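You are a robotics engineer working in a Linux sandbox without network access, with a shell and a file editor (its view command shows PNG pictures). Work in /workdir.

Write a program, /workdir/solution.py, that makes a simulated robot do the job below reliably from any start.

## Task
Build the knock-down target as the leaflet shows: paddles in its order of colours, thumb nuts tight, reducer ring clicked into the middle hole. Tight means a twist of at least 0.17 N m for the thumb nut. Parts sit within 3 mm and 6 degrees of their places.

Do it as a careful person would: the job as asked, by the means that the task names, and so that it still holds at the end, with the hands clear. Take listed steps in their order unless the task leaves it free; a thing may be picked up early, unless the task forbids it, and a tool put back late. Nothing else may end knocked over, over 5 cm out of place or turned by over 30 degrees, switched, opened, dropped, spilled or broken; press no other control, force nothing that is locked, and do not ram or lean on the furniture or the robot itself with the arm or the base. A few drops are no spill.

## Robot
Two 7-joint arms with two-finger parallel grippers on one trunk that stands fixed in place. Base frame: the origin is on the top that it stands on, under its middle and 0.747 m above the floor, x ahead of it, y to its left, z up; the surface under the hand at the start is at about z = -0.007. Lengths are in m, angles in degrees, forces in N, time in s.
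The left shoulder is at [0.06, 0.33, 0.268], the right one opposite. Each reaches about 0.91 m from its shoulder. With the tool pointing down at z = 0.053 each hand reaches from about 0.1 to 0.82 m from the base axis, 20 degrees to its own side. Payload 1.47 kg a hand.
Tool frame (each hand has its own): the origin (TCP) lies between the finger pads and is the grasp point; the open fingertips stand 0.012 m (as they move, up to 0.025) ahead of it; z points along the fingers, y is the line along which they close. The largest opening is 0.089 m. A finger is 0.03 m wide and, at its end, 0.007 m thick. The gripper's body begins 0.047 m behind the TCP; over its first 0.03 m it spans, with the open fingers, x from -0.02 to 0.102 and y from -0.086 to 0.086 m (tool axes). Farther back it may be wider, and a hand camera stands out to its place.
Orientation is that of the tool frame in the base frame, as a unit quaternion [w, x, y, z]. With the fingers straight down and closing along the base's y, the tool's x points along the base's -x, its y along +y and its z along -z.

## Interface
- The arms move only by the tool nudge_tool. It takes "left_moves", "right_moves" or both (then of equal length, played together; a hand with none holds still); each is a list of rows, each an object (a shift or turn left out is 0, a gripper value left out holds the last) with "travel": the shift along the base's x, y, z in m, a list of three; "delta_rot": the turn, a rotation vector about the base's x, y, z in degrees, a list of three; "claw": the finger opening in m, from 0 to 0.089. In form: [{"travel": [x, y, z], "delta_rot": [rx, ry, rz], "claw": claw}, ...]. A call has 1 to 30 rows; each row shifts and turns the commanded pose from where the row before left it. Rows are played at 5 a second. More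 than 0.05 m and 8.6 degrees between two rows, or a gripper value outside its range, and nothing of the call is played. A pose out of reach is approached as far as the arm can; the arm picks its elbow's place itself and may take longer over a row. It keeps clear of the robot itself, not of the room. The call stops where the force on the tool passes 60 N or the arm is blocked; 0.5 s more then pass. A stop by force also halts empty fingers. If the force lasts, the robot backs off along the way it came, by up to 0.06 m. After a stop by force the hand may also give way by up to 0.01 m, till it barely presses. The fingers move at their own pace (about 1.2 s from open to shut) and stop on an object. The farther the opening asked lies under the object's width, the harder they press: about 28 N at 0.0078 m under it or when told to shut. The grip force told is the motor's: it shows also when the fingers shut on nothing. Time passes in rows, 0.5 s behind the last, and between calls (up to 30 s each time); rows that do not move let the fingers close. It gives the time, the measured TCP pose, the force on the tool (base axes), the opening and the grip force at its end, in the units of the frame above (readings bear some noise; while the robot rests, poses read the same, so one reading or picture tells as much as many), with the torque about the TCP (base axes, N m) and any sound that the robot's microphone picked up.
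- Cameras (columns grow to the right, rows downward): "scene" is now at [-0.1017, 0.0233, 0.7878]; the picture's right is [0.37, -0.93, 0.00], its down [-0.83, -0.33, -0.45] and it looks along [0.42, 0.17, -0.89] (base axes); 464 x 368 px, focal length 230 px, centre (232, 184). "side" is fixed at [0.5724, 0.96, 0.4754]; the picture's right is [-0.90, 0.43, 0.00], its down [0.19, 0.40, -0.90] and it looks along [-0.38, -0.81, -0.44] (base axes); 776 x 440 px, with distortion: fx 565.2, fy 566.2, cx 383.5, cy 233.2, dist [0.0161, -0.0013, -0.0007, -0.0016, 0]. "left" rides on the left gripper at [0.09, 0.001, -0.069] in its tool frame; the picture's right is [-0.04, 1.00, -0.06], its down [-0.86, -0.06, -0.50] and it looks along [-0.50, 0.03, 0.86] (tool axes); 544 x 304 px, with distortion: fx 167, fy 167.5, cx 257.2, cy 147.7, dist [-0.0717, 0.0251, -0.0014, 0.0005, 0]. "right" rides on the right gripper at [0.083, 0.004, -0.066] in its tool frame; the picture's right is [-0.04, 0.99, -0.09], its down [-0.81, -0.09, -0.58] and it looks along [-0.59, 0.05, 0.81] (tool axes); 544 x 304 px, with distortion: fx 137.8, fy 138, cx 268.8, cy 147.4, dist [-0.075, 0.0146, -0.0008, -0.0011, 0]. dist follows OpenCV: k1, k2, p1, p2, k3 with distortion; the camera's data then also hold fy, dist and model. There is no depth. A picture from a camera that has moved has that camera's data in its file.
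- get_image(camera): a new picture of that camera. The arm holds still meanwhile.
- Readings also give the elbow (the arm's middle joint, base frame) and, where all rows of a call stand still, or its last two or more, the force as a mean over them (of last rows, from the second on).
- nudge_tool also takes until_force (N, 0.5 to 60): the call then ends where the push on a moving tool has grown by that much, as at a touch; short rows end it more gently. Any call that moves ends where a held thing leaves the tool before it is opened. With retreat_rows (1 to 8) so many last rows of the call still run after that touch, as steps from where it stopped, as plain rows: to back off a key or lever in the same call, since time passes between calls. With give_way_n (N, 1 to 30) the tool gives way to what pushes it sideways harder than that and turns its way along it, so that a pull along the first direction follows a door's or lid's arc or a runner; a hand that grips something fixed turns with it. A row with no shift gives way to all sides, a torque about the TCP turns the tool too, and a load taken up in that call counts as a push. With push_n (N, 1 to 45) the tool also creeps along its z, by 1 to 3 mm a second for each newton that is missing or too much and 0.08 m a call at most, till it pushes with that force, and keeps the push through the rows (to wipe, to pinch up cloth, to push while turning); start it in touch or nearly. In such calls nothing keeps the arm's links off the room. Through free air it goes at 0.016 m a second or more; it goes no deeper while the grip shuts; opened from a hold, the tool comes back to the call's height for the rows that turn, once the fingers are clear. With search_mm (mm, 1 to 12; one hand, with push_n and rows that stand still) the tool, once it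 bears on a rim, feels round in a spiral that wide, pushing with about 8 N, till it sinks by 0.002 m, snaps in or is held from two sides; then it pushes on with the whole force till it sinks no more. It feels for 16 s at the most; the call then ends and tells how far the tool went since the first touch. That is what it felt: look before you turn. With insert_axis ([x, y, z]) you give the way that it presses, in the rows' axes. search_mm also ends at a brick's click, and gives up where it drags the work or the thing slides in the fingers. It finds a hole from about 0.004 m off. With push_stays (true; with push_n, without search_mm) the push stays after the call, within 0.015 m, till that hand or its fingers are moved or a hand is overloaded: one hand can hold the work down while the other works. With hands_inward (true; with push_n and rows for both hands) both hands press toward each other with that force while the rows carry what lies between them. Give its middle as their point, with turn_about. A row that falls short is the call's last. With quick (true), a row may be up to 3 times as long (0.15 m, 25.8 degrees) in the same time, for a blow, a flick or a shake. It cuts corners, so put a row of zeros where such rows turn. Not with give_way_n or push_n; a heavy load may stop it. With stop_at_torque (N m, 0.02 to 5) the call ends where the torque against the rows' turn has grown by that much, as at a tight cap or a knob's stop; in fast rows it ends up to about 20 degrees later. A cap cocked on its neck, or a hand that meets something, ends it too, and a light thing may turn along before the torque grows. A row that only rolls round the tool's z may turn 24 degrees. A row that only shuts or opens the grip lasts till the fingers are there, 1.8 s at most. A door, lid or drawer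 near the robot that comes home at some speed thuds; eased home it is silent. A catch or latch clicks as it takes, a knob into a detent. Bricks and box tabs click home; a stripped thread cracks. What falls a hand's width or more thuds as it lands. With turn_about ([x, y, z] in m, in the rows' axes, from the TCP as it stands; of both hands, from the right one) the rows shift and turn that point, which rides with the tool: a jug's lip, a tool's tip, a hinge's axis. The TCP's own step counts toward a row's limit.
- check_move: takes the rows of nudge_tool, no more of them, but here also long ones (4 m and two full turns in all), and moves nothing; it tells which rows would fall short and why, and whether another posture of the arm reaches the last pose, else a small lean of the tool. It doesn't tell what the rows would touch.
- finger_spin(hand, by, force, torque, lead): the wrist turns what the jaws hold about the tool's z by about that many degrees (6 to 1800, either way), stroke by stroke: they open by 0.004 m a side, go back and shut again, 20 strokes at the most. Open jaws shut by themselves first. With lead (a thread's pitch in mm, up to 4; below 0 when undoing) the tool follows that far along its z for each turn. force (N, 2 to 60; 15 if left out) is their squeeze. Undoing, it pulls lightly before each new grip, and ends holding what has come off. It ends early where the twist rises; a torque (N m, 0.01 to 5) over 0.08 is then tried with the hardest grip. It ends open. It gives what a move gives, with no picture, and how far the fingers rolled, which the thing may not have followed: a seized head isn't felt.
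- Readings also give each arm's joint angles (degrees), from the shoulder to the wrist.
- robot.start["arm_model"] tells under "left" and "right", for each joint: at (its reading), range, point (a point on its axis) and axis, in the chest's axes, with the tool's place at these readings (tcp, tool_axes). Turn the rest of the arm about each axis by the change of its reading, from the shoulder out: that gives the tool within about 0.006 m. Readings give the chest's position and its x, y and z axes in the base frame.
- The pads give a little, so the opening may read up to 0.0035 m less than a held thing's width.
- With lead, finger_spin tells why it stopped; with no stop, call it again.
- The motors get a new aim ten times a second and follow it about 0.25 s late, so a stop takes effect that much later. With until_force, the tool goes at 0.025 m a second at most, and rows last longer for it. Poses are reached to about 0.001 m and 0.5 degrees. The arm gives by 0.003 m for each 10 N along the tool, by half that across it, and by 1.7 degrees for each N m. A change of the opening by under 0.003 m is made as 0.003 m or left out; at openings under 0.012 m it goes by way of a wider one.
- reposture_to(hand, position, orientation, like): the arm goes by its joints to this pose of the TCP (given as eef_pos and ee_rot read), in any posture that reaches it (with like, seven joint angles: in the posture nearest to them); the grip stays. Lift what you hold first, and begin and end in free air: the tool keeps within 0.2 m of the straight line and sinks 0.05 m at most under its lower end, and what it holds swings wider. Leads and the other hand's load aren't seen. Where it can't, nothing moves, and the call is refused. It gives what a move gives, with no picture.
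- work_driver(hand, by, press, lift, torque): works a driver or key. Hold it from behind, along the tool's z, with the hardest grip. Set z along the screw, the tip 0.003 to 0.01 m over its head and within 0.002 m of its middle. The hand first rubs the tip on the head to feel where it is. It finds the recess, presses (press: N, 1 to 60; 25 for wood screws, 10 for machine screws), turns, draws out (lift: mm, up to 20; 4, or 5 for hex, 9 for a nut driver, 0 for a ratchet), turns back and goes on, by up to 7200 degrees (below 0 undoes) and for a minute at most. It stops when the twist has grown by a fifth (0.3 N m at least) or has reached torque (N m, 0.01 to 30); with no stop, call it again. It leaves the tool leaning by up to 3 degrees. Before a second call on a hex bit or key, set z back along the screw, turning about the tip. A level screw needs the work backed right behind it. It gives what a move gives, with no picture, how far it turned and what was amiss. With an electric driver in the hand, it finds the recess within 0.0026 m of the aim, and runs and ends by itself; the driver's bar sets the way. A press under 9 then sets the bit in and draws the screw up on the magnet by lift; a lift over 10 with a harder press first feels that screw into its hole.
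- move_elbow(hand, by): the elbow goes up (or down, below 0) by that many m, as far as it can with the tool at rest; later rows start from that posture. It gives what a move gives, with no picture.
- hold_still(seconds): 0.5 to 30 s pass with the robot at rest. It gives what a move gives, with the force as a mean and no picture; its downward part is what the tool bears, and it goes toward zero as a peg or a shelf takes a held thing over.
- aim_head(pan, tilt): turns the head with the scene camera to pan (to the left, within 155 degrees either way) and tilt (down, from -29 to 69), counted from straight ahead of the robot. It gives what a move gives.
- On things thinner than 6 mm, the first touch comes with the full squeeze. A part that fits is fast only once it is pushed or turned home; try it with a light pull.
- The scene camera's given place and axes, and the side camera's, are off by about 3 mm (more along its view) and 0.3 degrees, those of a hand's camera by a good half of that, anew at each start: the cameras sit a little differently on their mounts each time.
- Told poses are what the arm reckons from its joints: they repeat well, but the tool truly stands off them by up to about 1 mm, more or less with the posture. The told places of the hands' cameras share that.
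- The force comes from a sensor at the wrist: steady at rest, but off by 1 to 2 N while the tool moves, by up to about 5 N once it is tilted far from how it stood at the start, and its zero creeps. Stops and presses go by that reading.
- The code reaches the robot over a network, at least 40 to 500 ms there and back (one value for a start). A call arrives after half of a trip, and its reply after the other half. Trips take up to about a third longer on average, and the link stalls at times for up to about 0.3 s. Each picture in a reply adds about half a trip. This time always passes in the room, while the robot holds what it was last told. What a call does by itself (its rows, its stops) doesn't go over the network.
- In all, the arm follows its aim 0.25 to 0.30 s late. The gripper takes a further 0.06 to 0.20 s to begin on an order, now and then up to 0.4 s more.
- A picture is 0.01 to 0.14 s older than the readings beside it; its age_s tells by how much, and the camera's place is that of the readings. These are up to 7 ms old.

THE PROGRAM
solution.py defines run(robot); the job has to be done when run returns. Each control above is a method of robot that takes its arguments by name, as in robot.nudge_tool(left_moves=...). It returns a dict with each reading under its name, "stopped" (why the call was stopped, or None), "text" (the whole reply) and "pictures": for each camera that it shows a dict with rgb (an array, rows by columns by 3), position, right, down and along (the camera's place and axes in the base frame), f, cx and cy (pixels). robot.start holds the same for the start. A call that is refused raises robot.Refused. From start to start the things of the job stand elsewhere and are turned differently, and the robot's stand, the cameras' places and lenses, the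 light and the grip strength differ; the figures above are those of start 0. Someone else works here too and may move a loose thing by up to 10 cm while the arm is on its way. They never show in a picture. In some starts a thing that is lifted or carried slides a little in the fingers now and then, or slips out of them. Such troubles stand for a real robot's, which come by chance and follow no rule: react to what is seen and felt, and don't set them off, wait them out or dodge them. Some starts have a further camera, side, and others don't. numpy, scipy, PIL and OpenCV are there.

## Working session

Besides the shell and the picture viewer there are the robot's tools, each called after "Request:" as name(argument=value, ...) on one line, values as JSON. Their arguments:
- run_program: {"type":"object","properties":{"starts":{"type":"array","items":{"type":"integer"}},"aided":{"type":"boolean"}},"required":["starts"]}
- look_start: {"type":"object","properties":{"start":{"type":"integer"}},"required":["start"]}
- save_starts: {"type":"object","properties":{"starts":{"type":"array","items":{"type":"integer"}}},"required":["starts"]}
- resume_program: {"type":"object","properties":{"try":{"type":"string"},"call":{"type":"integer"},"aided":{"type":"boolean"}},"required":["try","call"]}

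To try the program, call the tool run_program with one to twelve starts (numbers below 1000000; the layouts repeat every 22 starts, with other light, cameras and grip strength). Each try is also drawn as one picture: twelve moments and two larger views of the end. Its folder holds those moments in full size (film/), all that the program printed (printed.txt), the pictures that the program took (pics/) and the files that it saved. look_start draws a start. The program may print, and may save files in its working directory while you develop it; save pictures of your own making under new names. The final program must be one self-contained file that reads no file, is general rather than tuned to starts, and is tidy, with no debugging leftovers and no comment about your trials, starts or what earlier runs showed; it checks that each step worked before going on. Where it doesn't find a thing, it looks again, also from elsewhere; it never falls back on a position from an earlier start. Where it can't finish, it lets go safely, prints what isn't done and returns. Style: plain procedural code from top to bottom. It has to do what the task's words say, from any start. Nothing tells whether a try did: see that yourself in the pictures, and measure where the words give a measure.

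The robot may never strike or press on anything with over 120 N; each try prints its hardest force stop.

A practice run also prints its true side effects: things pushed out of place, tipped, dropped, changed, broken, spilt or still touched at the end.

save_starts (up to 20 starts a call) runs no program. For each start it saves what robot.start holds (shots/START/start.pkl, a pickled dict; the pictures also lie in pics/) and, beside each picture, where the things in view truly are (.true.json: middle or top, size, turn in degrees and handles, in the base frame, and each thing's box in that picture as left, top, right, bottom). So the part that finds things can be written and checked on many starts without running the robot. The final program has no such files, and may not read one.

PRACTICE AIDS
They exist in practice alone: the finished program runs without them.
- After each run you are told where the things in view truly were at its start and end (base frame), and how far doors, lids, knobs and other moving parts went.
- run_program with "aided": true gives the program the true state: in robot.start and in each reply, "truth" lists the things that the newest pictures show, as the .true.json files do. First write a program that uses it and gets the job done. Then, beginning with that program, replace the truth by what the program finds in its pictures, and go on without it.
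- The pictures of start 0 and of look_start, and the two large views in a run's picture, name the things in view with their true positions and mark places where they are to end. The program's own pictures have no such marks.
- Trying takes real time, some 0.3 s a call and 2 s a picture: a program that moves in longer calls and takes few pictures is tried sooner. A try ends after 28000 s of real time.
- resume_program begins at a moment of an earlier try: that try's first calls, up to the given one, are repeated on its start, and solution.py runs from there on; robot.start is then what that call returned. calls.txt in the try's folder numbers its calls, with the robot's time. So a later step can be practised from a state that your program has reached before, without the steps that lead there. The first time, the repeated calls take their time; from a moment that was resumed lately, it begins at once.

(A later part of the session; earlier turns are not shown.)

View /workdir/v/a.png

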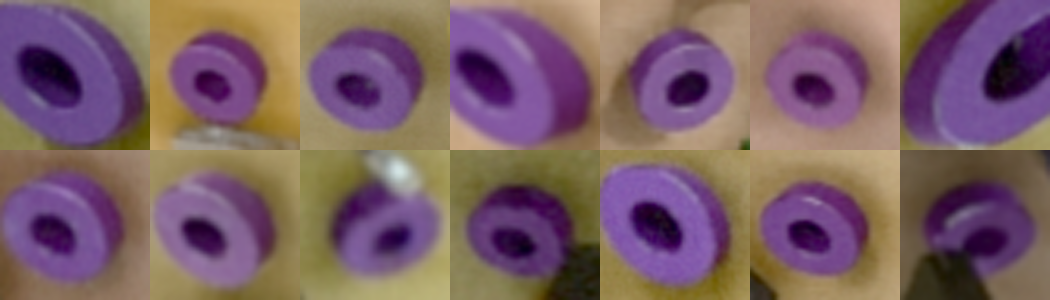

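```bash
cd /workdir && ls && wc -l src/*.py harness.py && cat src/a_geometry.py src/b_kit.py
```

```text
all.py
base.py
build.sh
cal.pkl
collect1.py
dev.py
ed.py
harness.py
lg.sh
m1.py
m2.py
m3.py
m4.py
m5.py
m6.py
m7.py
mech_base.py
mech_last.py
pics
pr.sh
runs
shots
solution.py
src
st.py
st2.py
start0
t1.py
t2.py
t3.py
t4.py
t5.py
tools.py
v
  204 src/a_geometry.py
   39 src/b_kit.py
  292 src/c_vision.py
  177 src/d_arms.py
  132 src/e_look.py
   95 src/f_plan.py
  242 src/g_job.py
   66 harness.py
 1247 total
import functools
import itertools
import types

import cv2
import numpy as np
from scipy import ndimage
from scipy.spatial.transform import Rotation


# ---------------------------------------------------------------- poses

def wrap(angle):
    return (angle + 180) % 360 - 180


def turn(vector):
    """Rotation matrix of a rotation vector in degrees."""
    return cv2.Rodrigues(np.radians(np.asarray(vector, float)))[0]


def turn_vector(matrix):
    return np.degrees(Rotation.from_matrix(matrix).as_rotvec())


def frame(position=(0, 0, 0), rotation=None):
    pose = np.eye(4)
    pose[:3, 3] = position
    if rotation is not None:
        pose[:3, :3] = rotation
    return pose


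def flat(x, y, z, yaw=0.0):
    return frame((x, y, z), turn((0, 0, yaw)))


def shifted(pose, shift):
    return frame(pose[:3, 3] + shift, pose[:3, :3])


def raised(pose, height):
    return shifted(pose, (0, 0, height))


def inverse(pose):
    return frame(-pose[:3, :3].T @ pose[:3, 3], pose[:3, :3].T)


def apply(pose, points):
    return np.asarray(points, float) @ pose[:3, :3].T + pose[:3, 3]


def yaw_of(pose):
    return np.degrees(np.arctan2(pose[1, 0], pose[0, 0]))


def tool_at(position, yaw, lean=0.0):
    """Tool pointing down with its camera toward yaw; the lean swings the fingers that way."""
    return frame(position, turn((0, 0, yaw)) @ np.diag([1.0, -1.0, -1.0]) @ turn((0, lean, 0)))


# ---------------------------------------------------------------- solids
# A solid is (is_round, axes, middle, half sizes); a round one has its axis along its own z.

def box(x0, x1, y0, y1, z0, z1):
    low, high = np.array([x0, y0, z0]) / 1000, np.array([x1, y1, z1]) / 1000
    return False, np.eye(3), (low + high) / 2, abs(high - low) / 2


def post(x, y, radius, z0, z1):
    return (True,) + box(x - radius, x + radius, y - radius, y + radius, z0, z1)[1:]


def roller(x, z, radius, length):
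    return True, turn((90, 0, 0)), np.array([x, 0, z]) / 1000, np.array([radius, radius, length / 2]) / 1000


def placed(solids, pose, scale=1.0):
    return [(is_round, pose[:3, :3] @ axes, apply(pose, middle * scale), half * scale)
            for is_round, axes, middle, half in solids]


def distance_to(solids, points):
    """Distance of each point from the nearest solid, below zero inside one."""
    nearest = np.full(points.shape[:-1], np.inf)
    for is_round, axes, middle, half in solids:
        local = (points - middle) @ axes
        over = abs(local) - half
        if is_round:
            over = np.stack([np.hypot(local[..., 0], local[..., 1]) - half[0], over[..., 2]], -1)
        nearest = np.minimum(nearest, np.linalg.norm(np.maximum(over, 0), axis=-1) + np.minimum(over.max(-1), 0))
    return nearest


def first_hit(solids, eye, points, grow=0.0):
    """Where the sight line to each point first enters a solid, as a share of the way to that point."""
    first = np.full(len(points), np.inf)
    for is_round, axes, middle, half in solids:
        origin, way, half = (eye - middle) @ axes, (points - eye) @ axes + 1e-12, half + grow
        near, far = (-half - origin) / way, (half - origin) / way
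        enter, leave = np.minimum(near, far).max(1), np.maximum(near, far).min(1)
        if is_round:
            a = (way[:, :2] ** 2).sum(1)
            b = way[:, :2] @ origin[:2]
            root = np.sqrt(np.maximum(b * b - a * (origin[:2] @ origin[:2] - half[0] ** 2), 0))
            enter, leave = np.maximum(enter, (-b - root) / a), np.minimum(leave, (-b + root) / a)
        first = np.where((enter < leave) & (leave > 0), np.minimum(first, enter), first)
    return first


def spaced(half, step):
    count = max(2, int(2 * half / step))
    return ((np.arange(count) + 0.5) / count * 2 - 1) * half


def around(radius, step):
    angle = spaced(np.pi, min(step / radius, 0.5))
    return np.stack([np.cos(angle), np.sin(angle), 0 * angle], 1)


def solid_outline(solid, eye, step):
    """Rows of (point, tangent, outward) along the silhouette of one solid."""
    is_round, axes, middle, half = solid
    eye = (eye - middle) @ axes
    unit = np.eye(3)
    pieces = [np.zeros((0, 3, 3))]

    def add(points, tangent, outward):
        pieces.append(np.stack(np.broadcast_arrays(points, tangent, outward), 1))

    if is_round:
        radial = around(half[0], step)
        for side in (-1, 1):
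            rim = radial[(radial @ eye > half[0]) != (side * eye[2] > half[2])]
            add(rim * half[0] + side * half[2] * unit[2], np.cross(unit[2], rim), rim + side * unit[2])
        away = np.hypot(eye[0], eye[1])
        for side in (-1, 1) if away > half[0] else ():
            angle = np.arctan2(eye[1], eye[0]) + side * np.arccos(half[0] / away)
            out = np.array([np.cos(angle), np.sin(angle), 0])
            add(out * half[0] + spaced(half[2], step * np.linalg.norm(eye) / away)[:, None] * unit[2], unit[2], out)
    else:
        for (k, i, j), a, b in itertools.product(((0, 1, 2), (1, 2, 0), (2, 0, 1)), (-1, 1), (-1, 1)):
            if (a * eye[i] > half[i]) != (b * eye[j] > half[j]):
                out = a * unit[i] + b * unit[j]
                add(out * half + spaced(half[k], step)[:, None] * unit[k], unit[k], out)
    rows = np.concatenate(pieces) @ axes.T
    rows[:, 0] += middle
    return rows


def outline(solids, eye, step):
    """The outer silhouette of several solids together."""
    pieces = []
    for k, solid in enumerate(solids):
        rows = solid_outline(solid, eye, step)
        pieces.append(rows[np.isinf(first_hit(solids[:k] + solids[k + 1:], eye, rows[:, 0], 0.0008))])
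    return np.concatenate(pieces)


# ---------------------------------------------------------------- cameras

def view_of(picture):
    """A picture with its camera: axes holds right, down and along as columns."""
    lens = np.array([[picture["f"], 0, picture["cx"] - 0.5],
                     [0, picture.get("fy", picture["f"]), picture["cy"] - 0.5], [0, 0, 1]])
    return {"rgb": np.asarray(picture["rgb"], np.float32), "eye": np.array(picture["position"], float),
            "axes": np.stack([picture["right"], picture["down"], picture["along"]], 1),
            "lens": lens, "dist": np.array(picture.get("dist", np.zeros(5)), float), "blockers": []}


def corrected(view, mount):
    """The view with its camera shifted (m) and turned (degrees) in the camera's own axes."""
    return dict(view, eye=view["eye"] + view["axes"] @ mount[:3], axes=view["axes"] @ turn(mount[3:]))


def project(view, points):
    local = (points - view["eye"]) @ view["axes"]
    depth = np.maximum(local[..., 2], 1e-4)
    x, y = local[..., 0] / depth, local[..., 1] / depth
    k1, k2, p1, p2, k3 = view["dist"]
    r2 = np.minimum(x * x + y * y, 6.0)
    gain = 1 + r2 * (k1 + r2 * (k2 + r2 * k3))
    bent = np.stack([x * gain + 2 * p1 * x * y + p2 * (r2 + 2 * x * x),
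                     y * gain + p1 * (r2 + 2 * y * y) + 2 * p2 * x * y], -1)
    pixels = bent * np.diag(view["lens"])[:2] + view["lens"][:2, 2]
    return np.where((r2 < 6.0)[..., None], pixels, -999.0)


def sight_lines(view, pixels):
    plain = cv2.undistortPoints(np.array(pixels, float).reshape(-1, 1, 2), view["lens"], view["dist"])[:, 0]
    ways = np.c_[plain, np.ones(len(plain))] @ view["axes"].T
    return ways / np.linalg.norm(ways, axis=1, keepdims=True)


def in_picture(view, pixels, margin=0):
    height, width = view["rgb"].shape[:2]
    return ((pixels >= margin) & (pixels <= np.array([width, height]) - 1 - margin)).all(-1)


def sample(image, pixels):
    grid = pixels.reshape(len(pixels), -1, 2).astype(np.float32)
    values = cv2.remap(image, grid[..., 0], grid[..., 1], cv2.INTER_LINEAR, borderMode=cv2.BORDER_REPLICATE)
    return values.reshape(pixels.shape[:-1] + image.shape[2:])


# ---------------------------------------------------------------- the kit
# Nominal sizes in mm, from the middle of each part's underside; the kit's true scale is measured.
# body: what makes the silhouette; extras: what else is in a hand's way; marks: dark circles (x, y, radius, z);
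# levels: two heights at which the colour shows; period: the turn after which the part looks the same;
# grip: where along x the fingers close, how high their tips stay, the width there, the tool's yaws on the part.

STUDS = [(53, -108), (-53, -108), (-53, 108), (53, 108)]
LANES = [80, 40, 0, -40, -80]
ANY_YAW = tuple(range(0, 360, 15))
KIT = {
    "back": {"colour": "blue", "levels": (2, 7), "period": 180,
             "body": [box(-65, 65, -120, 120, 0, 7.5), box(-51, -46, -97, 97, 4, 30)],
             "extras": [box(-51, -29, -97, 97, 0, 30.5)] + [post(-40, y, 3, 0, 40) for y in (-60, 60)]
             + [post(x, y, 3, 0, 58) for x, y in STUDS]},
    "plate": {"colour": "pale", "levels": (3, 3), "period": 360, "grip": (-8, 6, 12, (-90, 90)),
              "body": [box(-65, 65, -120, 120, 2.8, 3)],
              "extras": [box(-65, 65, -120, 120, 0, 3), box(-14, -2, -33, 33, 0, 22)],
              "marks": [(28, y, 17.2, 3) for y in LANES]},
    "strip": {"colour": "green", "levels": (3, 11), "period": 180, "grip": (0, 4, 24, (-90, 90)),
              "body": [box(-11.9, 11.9, -94.9, 94.9, 0.8, 11.7)]},
    "bar": {"colour": "pale", "levels": (11, 11), "period": 180, "grip": (0, 2, 22, (-90, 90)),
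            "body": [box(-11, 11, -97, 97, 10.8, 11)], "extras": [box(-11, 11, -97, 97, 0, 11)],
            "marks": [(0, y, 3.5, 11) for y in (-60, 60)]},
    "paddle": {"colour": "warm", "levels": (3, 9), "period": 360, "grip": (-8, 2, 12.2, (0, 180)),
               "body": [post(28.5, 0, 15.6, 0.2, 9.9), box(-39.5, 28, -5.7, 5.7, 0.2, 9.9), roller(-39.5, 5, 4.8, 27)]},
    "ring": {"colour": "purple", "levels": (9, 15), "period": 0, "grip": (0, 8.5, 33.6, ANY_YAW), "bore": 10,
             "body": [post(0, 0, 16.7, 6.5, 16), post(0, 0, 13, 0, 6.5)]},
    "nut": {"colour": "warm", "levels": (12, 16), "period": 0, "grip": (0, 4, 24.2, ANY_YAW), "bore": 5,
            "body": [post(0, 0, 11.6, 1, 15.8)]},
    "spacer": {"colour": "dark", "levels": (5, 30), "period": 0, "grip": (0, 20, 16, ANY_YAW),
               "body": [post(0, 0, 7.9, 0.5, 35.3)]},
}


def solids_of(thing, scale):
    kind = KIT[thing["kind"]]
    return placed(kind["body"] + kind.get("extras", []), thing["pose"], scale)
```

```bash
cd /workdir && cat src/c_vision.py
```

```text
# ---------------------------------------------------------------- colours

def ramp(values, zero, one):
    return np.clip((values - zero) / (one - zero), 0, 1).astype(np.float32)


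def colour_maps(rgb):
    """How strongly each pixel shows each of the kit's colours, and whether it is bare wooden top."""
    red, green, blue = cv2.split(cv2.GaussianBlur(rgb, (0, 0), 0.6) + 4)
    cool, brightest = blue / red, np.maximum(np.maximum(red, green), blue)
    woody = (cool > 0.25) & (cool < 0.76) & (green > 0.65 * red) & (green < red) & (red > 50)
    wood_cool, wood_red = (np.median(cool[woody]), np.median(red[woody])) if woody.any() else (0.5, 140)
    light, level = brightest / wood_red, red + blue + wood_red
    maps = {"blue": ramp(blue / (red + 6), 1.2, 1.6) * ramp(blue / green, 1.05, 1.25) * ramp(green / red, 0.9, 1.1),
            "green": ramp(green / (np.maximum(red, blue) + 4), 1.15, 1.45),
            "purple": ramp(np.minimum(red, blue) / (green + 3), 1.1, 1.3) * ramp(cool, 0.7, 1.0)}
    plain = 1 - np.maximum.reduce(list(maps.values()))
    maps["warm"] = ramp((red - blue) / level, 0, 0.55) * 2
    maps["pale"] = ramp(blue / level, 0.12, 0.42) * 2.5 * plain
    maps["dark"] = ramp(light, 0.8, 0.25) * plain
    maps["bare"] = ramp((1 - cool) / (1 - wood_cool), 0.45, 0.65) * ramp(light, 0.25, 0.4) * plain
    return maps


def hue_name(colours):
    red, green, blue = np.median(colours, 0)
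    hue = (green - blue) / max(red - blue, 1)
    return "red" if hue < 0.27 else "orange" if hue < 0.64 else "yellow"


def paint(mask, view, solids, value, grow=0):
    """Fills the silhouettes of solids in a mask of the view's size."""
    for is_round, axes, middle, half in solids:
        rim = around(1, 0.4) if is_round else np.array([[1, 1, 0], [1, -1, 0], [-1, 1, 0], [-1, -1, 0]])
        points = np.concatenate([(rim + [0, 0, z]) * half for z in np.linspace(-1, 1, 5)]) @ axes.T + middle
        pixels = project(view, points)
        pixels = pixels[pixels[:, 0] != -999]
        if len(pixels) > 2:
            hull = cv2.convexHull(np.round(pixels).astype(np.int32))
            cv2.fillConvexPoly(mask, hull, value)
            cv2.polylines(mask, [hull], True, value, 1 + 2 * grow)
    return mask


def prepared(view, blockers):
    clear = np.zeros(view["rgb"].shape[:2], np.float32)
    clear[3:-3, 3:-3] = 1
    return dict(view, maps=colour_maps(view["rgb"]), blockers=blockers, clear=paint(clear, view, blockers, 0, 3))


# ---------------------------------------------------------------- fitting a part's edges

def edge_rows(kind, pose, scale, view):
    """The edges of a part that the view should show."""
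    eye = view["eye"]
    step = 2.5 * np.linalg.norm(pose[:3, 3] - eye) / view["lens"][0, 0]
    pieces = [outline(placed(KIT[kind]["body"], pose, scale), eye, step)]
    for x, y, radius, z in KIT[kind].get("marks", []):
        rim = around(radius / 1000, step)
        points = apply(pose, (rim * radius + [x, y, z]) * scale / 1000)
        pieces.append(np.stack([points, np.cross([0, 0, 1], rim) @ pose[:3, :3].T, -rim @ pose[:3, :3].T], 1))
    rows = np.concatenate(pieces)
    hidden = first_hit(view["blockers"], eye, rows[:, 0], 0.0015) < 1
    return rows[in_picture(view, project(view, rows[:, 0]), 4) & ~hidden]


def nearest_edges(view, rows, reach):
    """For each expected edge point: the edge found across it, the way across, and how distinct it is."""
    points = rows[:, 0]
    pixels = project(view, points)
    along = project(view, points + rows[:, 1] * 1e-4) - pixels
    along /= np.linalg.norm(along, axis=1, keepdims=True) + 1e-12
    across = along[:, ::-1] * [1, -1]
    across *= np.sign(((project(view, points + rows[:, 2] * 1e-4) - pixels) * across).sum(1))[:, None]
    offsets = np.arange(-2 * reach - 5, 2 * reach + 6) / 2
    lines = pixels[:, None] + offsets[:, None] * across[:, None]
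    profiles = sum(sample(view["rgb"], lines + side * along[:, None]) for side in (-1, 0, 1)) / 3
    tints = profiles / (profiles.sum(-1, keepdims=True) + 40)
    foreign = np.linalg.norm(tints - np.median(tints[:, 2 * reach], 0), axis=-1)
    distinct = np.clip((foreign[:, 8:] - foreign[:, :-8]) / (foreign[:, 8:] + foreign[:, :-8] + 0.03), 0, 1)
    linear = 255 * (profiles / 255) ** 1.6
    slope, offsets = np.linalg.norm(linear[:, 6:-2] - linear[:, 2:-6], axis=-1), offsets[4:-4]
    peak = (slope[:, 1:-1] >= slope[:, :-2]) & (slope[:, 1:-1] > slope[:, 2:])
    merit = peak * (np.sqrt(slope) * distinct)[:, 1:-1] * np.exp(-0.5 * (offsets[1:-1] / reach) ** 2)
    each, best = np.arange(len(rows)), merit.argmax(1) + 1
    before, at, after = (slope[each, best + side] for side in (-1, 0, 1))
    found = offsets[best] + 0.25 * np.clip((before - after) / np.minimum(before - 2 * at + after, -1e-6), -1, 1)
    return pixels + found[:, None] * across, across, distinct[each, best] * (merit.max(1) > 0)


def fit(views, kind, pose, scale, spread, slack=0.005, about=None):
    """Lays a part's edges on the pictures.

    spread says how far each of these may give, 0 for not at all: three shifts and three turns (in the frame
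    about), then the scale and the six figures of the camera's mount. slack is how far off the guess may be.
    """
    spread = np.r_[spread, np.zeros(13 - len(spread))]
    free = np.diag(spread)[spread > 0]
    about = frame(pose[:3, 3]) if about is None else about

    def state(amounts):
        change = amounts @ free
        return about @ frame(change[:3], turn(change[3:6])) @ inverse(about) @ pose, scale + change[6], change[7:]

    def misses(amounts, matches):
        now, size, mount = state(amounts)
        return np.concatenate([((project(corrected(view, mount), apply(now, own * size)) - found) * across).sum(1)
                               for view, own, found, across, _ in matches])

    amounts, support = np.zeros(len(free)), 0.0
    for share in (1, 0.7, 0.45, 0.25, 0.1, 0):
        now, size, mount = state(amounts)
        matches, reaches = [], []
        for view in views:
            seen = corrected(view, mount)
            rows = edge_rows(kind, now, size, seen)
            pixel = np.linalg.norm(now[:3, 3] - view["eye"]) / view["lens"][0, 0]
            reach = int(np.clip(1.5 + share * slack / pixel, 2, 30))
            if len(rows) > 7:
                matches.append((view, apply(inverse(now), rows[:, 0]) / size) + nearest_edges(seen, rows, reach))
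                reaches += [(reach, max(0.8, 0.0008 / pixel))] * len(rows)
        if not matches:
            support = 0.0
            break
        reach, allowed = np.transpose(reaches)
        distinct = np.concatenate([match[4] for match in matches])
        miss = misses(amounts, matches)
        slopes = np.stack([(misses(amounts + 1e-3 * way, matches) - miss) * 1e3 for way in np.eye(len(free))], 1)
        step = np.zeros(len(free))
        for _ in range(6):
            weight = distinct / (1 + ((miss + slopes @ step) / (0.25 * reach)) ** 2)
            step = -np.linalg.solve(slopes.T * weight @ slopes + np.eye(len(free)), slopes.T @ (weight * miss) + amounts)
        amounts = amounts + step
        support = np.mean((abs(miss + slopes @ step) < allowed) & (distinct > 0.15))
    now, size, mount = state(amounts)
    return {"kind": kind, "pose": now, "scale": size, "mount": mount, "support": support}


# ---------------------------------------------------------------- finding parts

CELL = 0.002


def ground(low, high, z=0.0):
    """A grid of points on a level plane."""
    x, y = np.meshgrid(np.arange(low[0], high[0], CELL), np.arange(low[1], high[1], CELL), indexing="ij")
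    return np.stack([x, y, np.full_like(x, z)], -1)


def ground_around(pose, reach):
    return ground(pose[:2, 3] - reach, pose[:2, 3] + reach, pose[2, 3])


def footprints(views, kind, scale, grid):
    """Where the views agree that something of the part's colour and height stands, and where they see at all."""
    total, weights = np.zeros(grid.shape[:2]), np.zeros(grid.shape[:2])
    for view in views:
        levels = [project(view, grid + [0, 0, level * scale / 1000]) for level in KIT[kind]["levels"]]
        sight = grid - view["eye"]
        weight = np.minimum(*[sample(view["clear"], pixels) for pixels in levels]) * sight[..., 2] ** 2
        weight = weight / (sight ** 2).sum(-1) ** 2
        total += weight * np.minimum(*[sample(view["maps"][KIT[kind]["colour"]], pixels) for pixels in levels])
        weights += weight
    return (total / (weights + 1e-6)).astype(np.float32), (weights > 0.5).astype(np.float32)


@functools.lru_cache(None)
def stencils(kind, scale, yaw):
    """Weights that average over a part's footprint, and over a band just around it."""
    solids = [(is_round, axes, middle * [1, 1, 0], half)
              for is_round, axes, middle, half in placed(KIT[kind]["body"], flat(0, 0, 0, yaw), scale)]
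    extent = CELL * int(max(np.linalg.norm(middle) + np.linalg.norm(half) for _, _, middle, half in solids) / CELL + 5)
    grid = ground((-extent, -extent), (extent + CELL / 2, extent + CELL / 2))
    holes = [post(x, y, radius, -50, 50) for x, y, radius, _ in KIT[kind].get("marks", [])]
    distance = np.maximum(distance_to(solids, grid), -distance_to(placed(holes, flat(0, 0, 0, yaw), scale), grid))
    inside = (distance < 0) & (np.linalg.norm(grid, axis=-1) >= KIT[kind].get("bore", 0) / 1000)
    border = (distance > 0.002) & (distance < 0.008)
    return [(mask / mask.sum()).astype(np.float32) for mask in (inside, border)]


def stand_out(cover, seen, masks):
    """From 0 to 1: how evenly a footprint at each place is stronger than the band around it."""
    means, scatter, shown = [], 0.06, 1
    for mask in masks:
        share, first, second = (cv2.filter2D(seen * cover ** power, -1, mask, borderType=cv2.BORDER_CONSTANT)
                                for power in (0, 1, 2))
        share = np.maximum(share, 0.01)
        means.append(first / share)
        scatter = scatter + 2 * np.maximum(second / share - means[-1] ** 2, 0)
        shown = shown * ramp(share, 0.3, 0.75)
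    contrast = means[0] - means[1]
    return shown * contrast / np.sqrt(contrast ** 2 + scatter)


def likely_poses(views, kind, scale, grid):
    """The poses at which the part's footprint stands out, best first."""
    cover, seen = footprints(views, kind, scale, grid)
    yaws = range(0, max(KIT[kind]["period"], 1), 10 if kind == "paddle" else 4)
    scores = np.array([stand_out(cover, seen, stencils(kind, round(scale, 2), yaw)) for yaw in yaws])
    best, best_yaw = scores.max(0), np.array(yaws)[scores.argmax(0)]
    peaks = map(tuple, np.argwhere((best == ndimage.maximum_filter(best, 9)) & (best > 0.3)))
    return [(best[peak], flat(*grid[peak], best_yaw[peak])) for peak in sorted(peaks, key=lambda peak: -best[peak])]


def bare_around(views, pose, radius):
    """The share of a circle around the pose where bare top shows."""
    circle = pose[:3, 3] + radius * around(1, 0.3)
    return max(sample(view["maps"]["bare"] * view["clear"], project(view, circle)).mean() for view in views)


def find_parts(views, kind, scale, grid, others):
    """The parts of one kind that stand on the grid's plane, clear of the others; the surest first."""
    found = []
    for score, pose in likely_poses(views, kind, scale, grid)[:16]:
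        taken = [solid for thing in others + found for solid in solids_of(thing, scale)]
        if score < 0.5 or distance_to(taken, pose[:3, 3] + [0, 0, 0.007]) < 0.005:
            continue
        ranges = np.array([np.linalg.norm(view["eye"] - pose[:3, 3]) for view in views])
        near = [view for view, away in zip(views, ranges) if away < 1.5 * ranges.min()]
        thing = fit(near, kind, pose, scale, (0.01, 0.01, 0, 0, 0, 5 if KIT[kind]["period"] else 0))
        thing["merit"] = score * thing["support"] ** 0.5
        if thing["merit"] > 0.48 and (kind != "spacer" or bare_around(near, pose, 0.02) > 0.35):
            if kind == "paddle":
                spots = apply(thing["pose"], [[x * scale / 1000, 0, 0.01] for x in range(-30, 40, 5)])
                thing["hue"] = hue_name(np.concatenate([colours_at(view, spots) for view in near]))
            found.append(thing)
    return sorted(found, key=lambda thing: -thing["merit"])


def find_back(views, scales, grid, spread):
    """The back on the grid's plane, turned so that its pins are on its -x side, or None."""
    fits = [fit(views, "back", pose, scale, spread, 0.015)
            for scale in scales for score, pose in likely_poses(views, "back", scale, grid)[:1] if score > 0.5]
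    if not fits:
        return None
    back = max(fits, key=lambda thing: thing["support"])
    pins = np.array([[-40, -60, 37], [-40, 60, 37]]) * back["scale"] / 1000

    def blue_at_pins(pose):
        return sum(sample(ndimage.minimum_filter(view["maps"]["blue"], 3),
                          project(corrected(view, back["mount"]), apply(pose, pins))).sum() for view in views)

    return dict(back, pose=min(back["pose"], back["pose"] @ flat(0, 0, 0, 180), key=blue_at_pins))


def colours_at(view, points):
    pixels = project(view, points)
    return sample(view["rgb"], pixels)[sample(view["clear"], pixels) > 0.5]


def clutter_distances(views, grid, things, scale):
    """How far each cell lies from anything that is neither bare top nor kit, below zero inside it."""
    bare = sum(sample((view["maps"]["bare"] - 0.4) * view["clear"], project(view, grid))
               / ((grid - view["eye"]) ** 2).sum(-1) ** 2 for view in views) > 0
    kit = distance_to([solid for thing in things for solid in solids_of(thing, scale)], grid) < 0.012
    clutter = ndimage.binary_opening(~bare & ~kit, iterations=3)
    return CELL * (ndimage.distance_transform_edt(~clutter) - ndimage.distance_transform_edt(clutter))


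# ---------------------------------------------------------------- reading the leaflet

def on_row(rows, spots):
    """Pixels of spots given in pitches along (real) and below (imaginary) each row (middle, pitch, taper)."""
    middle, pitch, taper = rows.T[..., None]
    spots = middle + pitch * np.array(spots) / (1 + taper * np.real(spots))
    return np.stack([spots.real, spots.imag], -1)


def read_order(view):
    """The five colours in the leaflet's picture of the finished target, from the back's +y end on, or None."""
    warm = cv2.GaussianBlur(view["maps"]["warm"], (0, 0), 0.8)
    spotty = cv2.GaussianBlur(warm, (0, 0), view["lens"][0, 0] / 55) - cv2.GaussianBlur(warm, (0, 0), 12)
    is_peak = (spotty == ndimage.maximum_filter(spotty, 5)) & (spotty > 0.12)
    peaks = np.argwhere(is_peak)[np.argsort(-spotty[is_peak])[:80]] @ [1j, 1]
    rows = np.array([((a + b) / 2 + taper * (b - a), (b - a) * (0.25 - taper ** 2), taper)
                     for a, b in itertools.combinations(peaks, 2) if 25 < abs(b - a) < 200
                     for taper in np.arange(-0.06, 0.07, 0.015)])
    if not len(rows):
        return None
    rim = 1j ** np.arange(4)
    discs = [k + 0.15 * way for k in (-2, -1, 1, 2) for way in rim]
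    gaps = [k + side for k in (-2, -1, 1, 2) for side in (-0.6j, 0.6j)] + list(0.3 * rim)
    merit = sample(warm, on_row(rows, discs)).min(1) - sample(warm, on_row(rows, gaps)).max(1)
    if merit.max() < 0.15:
        return None
    row = rows[[merit.argmax()]]
    order = [hue_name(sample(view["rgb"], on_row(row, k + 0.08 * rim)[0])) for k in range(-2, 3)]
    above, below = (sample(view["rgb"], on_row(row, [side - 0.5, side, side + 0.5])).mean() for side in (-0.9j, 0.9j))
    # With the dark handle below the row, the picture's left is the back's +y end.
    return order if below < above else order[::-1]
```

```bash
cd /workdir && cat src/d_arms.py src/e_look.py
```

```text
# ---------------------------------------------------------------- moving the arms
# Heights count from the work top, whose level each hand feels for itself.

SIDES = {"left": 1, "right": -1}
REST_POSES = {"left": [tool_at((0.32, 0.64, 0.45), 50), tool_at((-0.223, 0.613, 0.5), 135)],
              "right": [tool_at((0.42, -0.4, 0.4), 60)]}
WIDE_OPEN = 0.089


class Trouble(Exception):
    """A step did not work; the message says what was seen or felt."""


def command(job, name, **arguments):
    try:
        reply = getattr(job.robot, name)(**arguments)
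    except job.robot.Refused as refusal:
        raise Trouble(f"the robot refused {name}: {refusal}") from None
    job.readings.update(reply)
    return reply


def tool(job, hand):
    rotation = Rotation.from_quat(np.roll(job.readings[hand + "_ee_rot"], -1)).as_matrix()
    return raised(frame(job.readings[hand + "_eef_pos"], rotation), -job.level[hand])


def gap(job, hand):
    return job.readings[hand + "_finger_gap"]


def fingertip(opening):
    """How far the fingertips stand ahead of the TCP."""
    return np.sqrt(0.055 ** 2 - (opening / 2 - 0.009) ** 2) - 0.0295


def finger_solids(opening):
    tip, inner = 1000 * fingertip(opening), 500 * opening
    return [solid for side in (-1, 1) for solid in (box(-15, 15, side * inner, side * (inner + 7), tip - 50, tip),
                                                    box(-15, 15, side * inner, side * (inner + 14), tip - 60, tip - 18),
                                                    box(-14, 14, 0, side * (inner + 40), -70, tip - 55))]


PALM = [box(-40, 38, -55, 55, -150, -47)]
CAMERA = [box(38, 102, -30, 30, -110, -47)]


def from_shoulder(hand, pose):
    """Distance and heading of a pose, seen from above the arm's shoulder."""
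    x, y = pose[:2, 3] - [0.06, 0.33 * SIDES[hand]]
    return np.hypot(x, y), np.degrees(np.arctan2(y, x))


def wrist_roll(hand, pose):
    return wrap(yaw_of(pose) - from_shoulder(hand, pose)[1])


def between(hand, start, goal, step, angle=8.0):
    """Poses on the straight way to the goal, turning the way round that the wrist can go."""
    spin = np.diff([from_shoulder(hand, pose)[1] + wrist_roll(hand, pose) for pose in (start, goal)])[0]
    rest = turn_vector(turn((0, 0, -spin)) @ goal[:3, :3] @ start[:3, :3].T)
    shift = (goal - start)[:3, 3]
    count = 1 + int(max(np.linalg.norm(shift) / step, (abs(spin) + np.linalg.norm(rest)) / angle))
    return [frame(start[:3, 3] + share * shift, turn((0, 0, share * spin)) @ turn(share * rest) @ start[:3, :3])
            for share in np.arange(1, count + 1) / count]


def rows_through(start, poses):
    """The rows that lead through the poses, rounded without adding up errors."""
    rows = []
    for pose in poses:
        travel = np.round((pose - start)[:3, 3], 4)
        delta_rot = np.round(turn_vector(pose[:3, :3] @ start[:3, :3].T), 1)
        start = frame(start[:3, 3] + travel, turn(delta_rot) @ start[:3, :3])
        rows.append({"travel": travel.tolist(), "delta_rot": delta_rot.tolist()})
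    return rows


def play(job, hand, rows, end, **options):
    """Plays rows that lead to the pose end, and keeps track of the pose that the arm is aiming at."""
    reply = command(job, "nudge_tool", **{hand + "_moves": rows}, **options)
    now = tool(job, hand)
    if reply["stopped"] or "out of reach" in reply["text"] or "push_n" in options:
        job.aim[hand] = now
    else:
        lag = turn_vector(now[:3, :3] @ end[:3, :3].T)
        job.aim[hand] = frame((0.6 * end + 0.4 * now)[:3, 3], turn(0.4 * lag) @ end[:3, :3])
    if job.held and (gap(job, hand) < job.held["width"] - 0.004 or "left the tool" in reply["text"]):
        kind, job.held = job.held["kind"], None
        raise Trouble(f"the {kind} slipped out of the fingers")
    return reply


def follow(job, hand, poses, **options):
    """Moves through the poses; tells why it stopped early, if it did."""
    for first in range(0, len(poses), 30):
        leg = poses[first:first + 30]
        stopped = play(job, hand, rows_through(job.aim[hand], leg), leg[-1], **options)["stopped"]
        if stopped:
            return stopped
    return None


def move(job, hand, goal, step=0.035):
    stopped = follow(job, hand, between(hand, job.aim[hand], goal, step))
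    if stopped:
        raise Trouble(f"the {hand} arm stopped: {stopped}")


def feel(job, hand, goal, force, step):
    """Moves toward the goal until the tool meets something; tells whether it did."""
    return bool(follow(job, hand, between(hand, job.aim[hand], goal, step), until_force=force))


def settle(job, hand, goal):
    """Moves to the goal and works off what the joints' friction leaves."""
    for _ in range(3):
        move(job, hand, goal)
        miss = inverse(goal) @ tool(job, hand)
        if np.linalg.norm(miss[:2, 3]) < 0.0005 and abs(turn_vector(miss[:3, :3])[2]) < 0.2:
            break
    if np.linalg.norm(miss[:3, 3]) > 0.003:
        raise Trouble(f"the {hand} hand does not reach its place")


def set_grip(job, hand, opening):
    play(job, hand, [{"claw": float(np.clip(opening, 0, WIDE_OPEN))}], job.aim[hand])


def rise(job, hand, height):
    if job.aim[hand][2, 3] < height:
        move(job, hand, raised(job.aim[hand], height - job.aim[hand][2, 3]))


def in_reach(job, hand, goals):
    poses = [job.aim[hand]]
    for goal in goals:
        poses += between(hand, poses[-1], goal, 1.0, 100)
    reply = command(job, "check_move", **{hand + "_moves": rows_through(poses[0], poses[1:])})
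    return "every row is in reach" in reply["text"]


def reposture(job, hand, goal):
    """Goes to the goal by the joints, with the elbow upright above the arm."""
    side = SIDES[hand]
    like = [-side * from_shoulder(hand, goal)[1], 0, 0, 110, 0, 70, side * wrist_roll(hand, goal)]
    reply = command(job, "reposture_to", hand=hand, position=raised(goal, job.level[hand])[:3, 3].tolist(),
                    orientation=np.roll(Rotation.from_matrix(goal[:3, :3]).as_quat(), 1).tolist(),
                    like=np.array(like).tolist())
    job.aim[hand] = tool(job, hand)
    if reply["stopped"]:
        raise Trouble(f"the {hand} arm stopped: {reply['stopped']}")


def park(job, hand):
    rise(job, hand, 0.3)
    for pose in REST_POSES[hand]:
        reposture(job, hand, pose)
    job.hand = None


def ready(job, hand):
    """Brings the hand above the back in a fresh posture, with the other arm out of the way."""
    heading = from_shoulder(hand, job.back)[1]
    above = tool_at((*job.back[:2, 3], 0.19), heading)
    if job.hand == hand:
        rise(job, hand, 0.17)
    else:
        if job.hand:
            park(job, job.hand)
        reposture(job, hand, REST_POSES[hand][0])
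        job.hand = hand
        reposture(job, hand, raised(above, 0.13))
    move(job, hand, above)
    reposture(job, hand, above)


# ---------------------------------------------------------------- looking

LEVEL_FIT = (0.01, 0.01, 0, 0, 0, 5)
MOUNT_FIT = (0.002, 0.002, 0.003, 0.3, 0.3, 0.3)
SCALES = (0.9, 0.97, 1.04)
TOP = ground((0, -0.36), (0.7, 0.66))


def look(job, hand):
    """A picture from the hand's camera, taken at rest."""
    command(job, "hold_still", seconds=0.5)
    view = corrected(view_of(command(job, "get_image", camera=hand)["pictures"][hand]), job.mount[hand])
    view["eye"][2] -= job.level[hand]
    return prepared(view, placed(finger_solids(gap(job, hand)) + PALM, tool(job, hand)))


def look_from(job, hand, pose):
    move(job, hand, pose)
    return look(job, hand)


def behind(view, things, scale):
    """The view, knowing that these things may hide what is sought."""
    return dict(view, blockers=view["blockers"] + [solid for thing in things for solid in solids_of(thing, scale)])


def assembly(job):
    """The back and the parts that have been put on it."""
    return [{"kind": kind, "pose": job.back @ seat} for kind, seat in [("back", frame())] + job.built]


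def spot_back(job):
    """Finds the back roughly with the head's camera."""
    for pan, tilt in ((15, 63), (45, 55), (-20, 55), (15, 45)):
        command(job, "aim_head", pan=pan, tilt=tilt)
        view = prepared(view_of(command(job, "get_image", camera="scene")["pictures"]["scene"]), [])
        back = find_back([view], SCALES, TOP, (0.02, 0.02, 0, 0, 0, 5, 0.05))
        if back:
            job.back = back["pose"]
            return
    raise Trouble("the target's back is nowhere to be seen")


def measure_back(job, hand):
    """Pictures the bare back from several sides and feels its height; gives the pictures and what they show."""
    job.level[hand], job.mount[hand] = 0.0, np.zeros(6)
    if job.hand:
        park(job, job.hand)
    spot_back(job)
    ready(job, hand)
    set_grip(job, hand, WIDE_OPEN)
    heading = from_shoulder(hand, job.back)[1]
    views = [look_from(job, hand, tool_at(job.back[:3, 3] + (0, aside, height), heading + roll))
             for aside, height, roll in ((0, 0.2, 0), (0, 0.14, -90), (0, 0.14, 90), (0.08, 0.14, 0), (-0.1, 0.14, 0), (0, 0.1, 0))]
    back = find_back(views, SCALES, ground_around(job.back, 0.25), (0.02, 0.02, 0.01, 0, 0, 5, 0.05) + MOUNT_FIT)
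    if not back or back["support"] < 0.72:
        raise Trouble("the pictures of the back do not agree")
    yaw = min((yaw_of(back["pose"]) + side for side in (-90, 90)), key=lambda yaw: abs(wrap(yaw - heading)))
    touch = tool_at(apply(back["pose"], (-0.008, 0, 0.008 * back["scale"] + fingertip(0))), yaw)
    move(job, hand, raised(touch, 0.06))
    set_grip(job, hand, 0)
    if feel(job, hand, raised(touch, 0.01), 8, 0.005) or not feel(job, hand, raised(touch, -0.015), 5, 0.001):
        raise Trouble("the back is not felt where it is seen")
    job.level[hand] = tool(job, hand)[2, 3] - fingertip(0) - 0.008 * back["scale"]
    job.aim[hand] = tool(job, hand)
    rise(job, hand, 0.17)
    return views, back


def calibrate(job):
    """Measures the kit's scale, the top's level and how the hands' cameras sit on their mounts."""
    measured = {hand: persist(job, functools.partial(measure_back, job, hand)) for hand in SIDES}
    job.scale = np.average([back["scale"] for _, back in measured.values()],
                           weights=[views[0]["lens"][0, 0] ** 2 for views, _ in measured.values()])
    for hand, (views, back) in measured.items():
        back = fit(views, "back", back["pose"], job.scale, (0.02, 0.02, 0.01, 0, 0, 5, 0) + MOUNT_FIT, 0.008)
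        height = back["pose"][2, 3]
        job.mount[hand] = back["mount"] + np.r_[views[0]["axes"][2] * (job.level[hand] - height), 0, 0, 0]
        job.back = raised(back["pose"], -height)


def survey(job, offset=0.0):
    """Looks over the whole top for the parts that are still needed; gives the pictures."""
    ready(job, "right")
    set_grip(job, "right", WIDE_OPEN)
    rise(job, "right", 0.22)
    views = [look_from(job, "right", tool_at((0.31 + offset, y, 0.28), 90, 25) @ frame((-0.09, 0, 0.067)))
             for y in np.linspace(0.38, -0.16, 5)]
    job.loose = []
    for kind in list(KIT)[1:]:
        needed = sum(step["kind"] == kind for step in job.steps)
        if needed:
            job.loose += find_parts(views, kind, job.scale, TOP, assembly(job) + job.loose)[:needed]
    job.clutter = clutter_distances(views, TOP, assembly(job) + job.loose, job.scale)
    return views


def read_leaflet(job, views):
    """The paddles' colours in the leaflet's order, once two pictures agree on it."""
    in_kit = sorted(thing["hue"] for thing in job.loose if thing["kind"] == "paddle")
    orders = [read_order(view) for view in views]
    for ahead, aside, height in ((0.08, -0.07, 0.2), (0.08, 0, 0.2), (0.08, -0.14, 0.2), (0.12, -0.07, 0.16)):
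        orders.append(read_order(look_from(job, "right", tool_at(job.back[:3, 3] + (ahead, aside, height), 180, -25))))
        fitting = [order for order in orders if order and sorted(order) == in_kit]
        if fitting and fitting.count(max(fitting, key=fitting.count)) > 1:
            return max(fitting, key=fitting.count)
    raise Trouble("the order of colours cannot be read from the leaflet")


def track_back(job, view, spread, hiding=()):
    """Follows the back's pose by its own edges, or by those of the face plate once that hides it."""
    things = assembly(job)
    guide = next((thing for thing in things if thing["kind"] == "plate"), things[0])
    others = [thing for thing in things[1:] if thing is not guide] + list(hiding)
    seen = fit([behind(view, others, job.scale)], guide["kind"], guide["pose"], job.scale, spread)
    if seen["support"] > 0.55:
        job.back = seen["pose"] @ inverse(guide["pose"]) @ job.back
    return seen["support"] > 0.55


def find_again(job, view, thing):
    """The exact pose of a part that the view shows from close by."""
    found = find_parts([view], thing["kind"], job.scale, ground_around(thing["pose"], 0.16), assembly(job))
    found = [other["pose"] for other in found if other.get("hue") == thing.get("hue")]
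    for pose in found:
        period = KIT[thing["kind"]]["period"]
        turned = wrap((yaw_of(pose) - yaw_of(thing["pose"])) * 360 / period) * period / 360 if period else 0
        if np.linalg.norm((pose - thing["pose"])[:2, 3]) < 0.008 and abs(turned) < 8:
            return flat(*pose[:3, 3], yaw_of(thing["pose"]) + turned)
    raise Trouble(f"the {thing['kind']} is no longer where it was seen")
```

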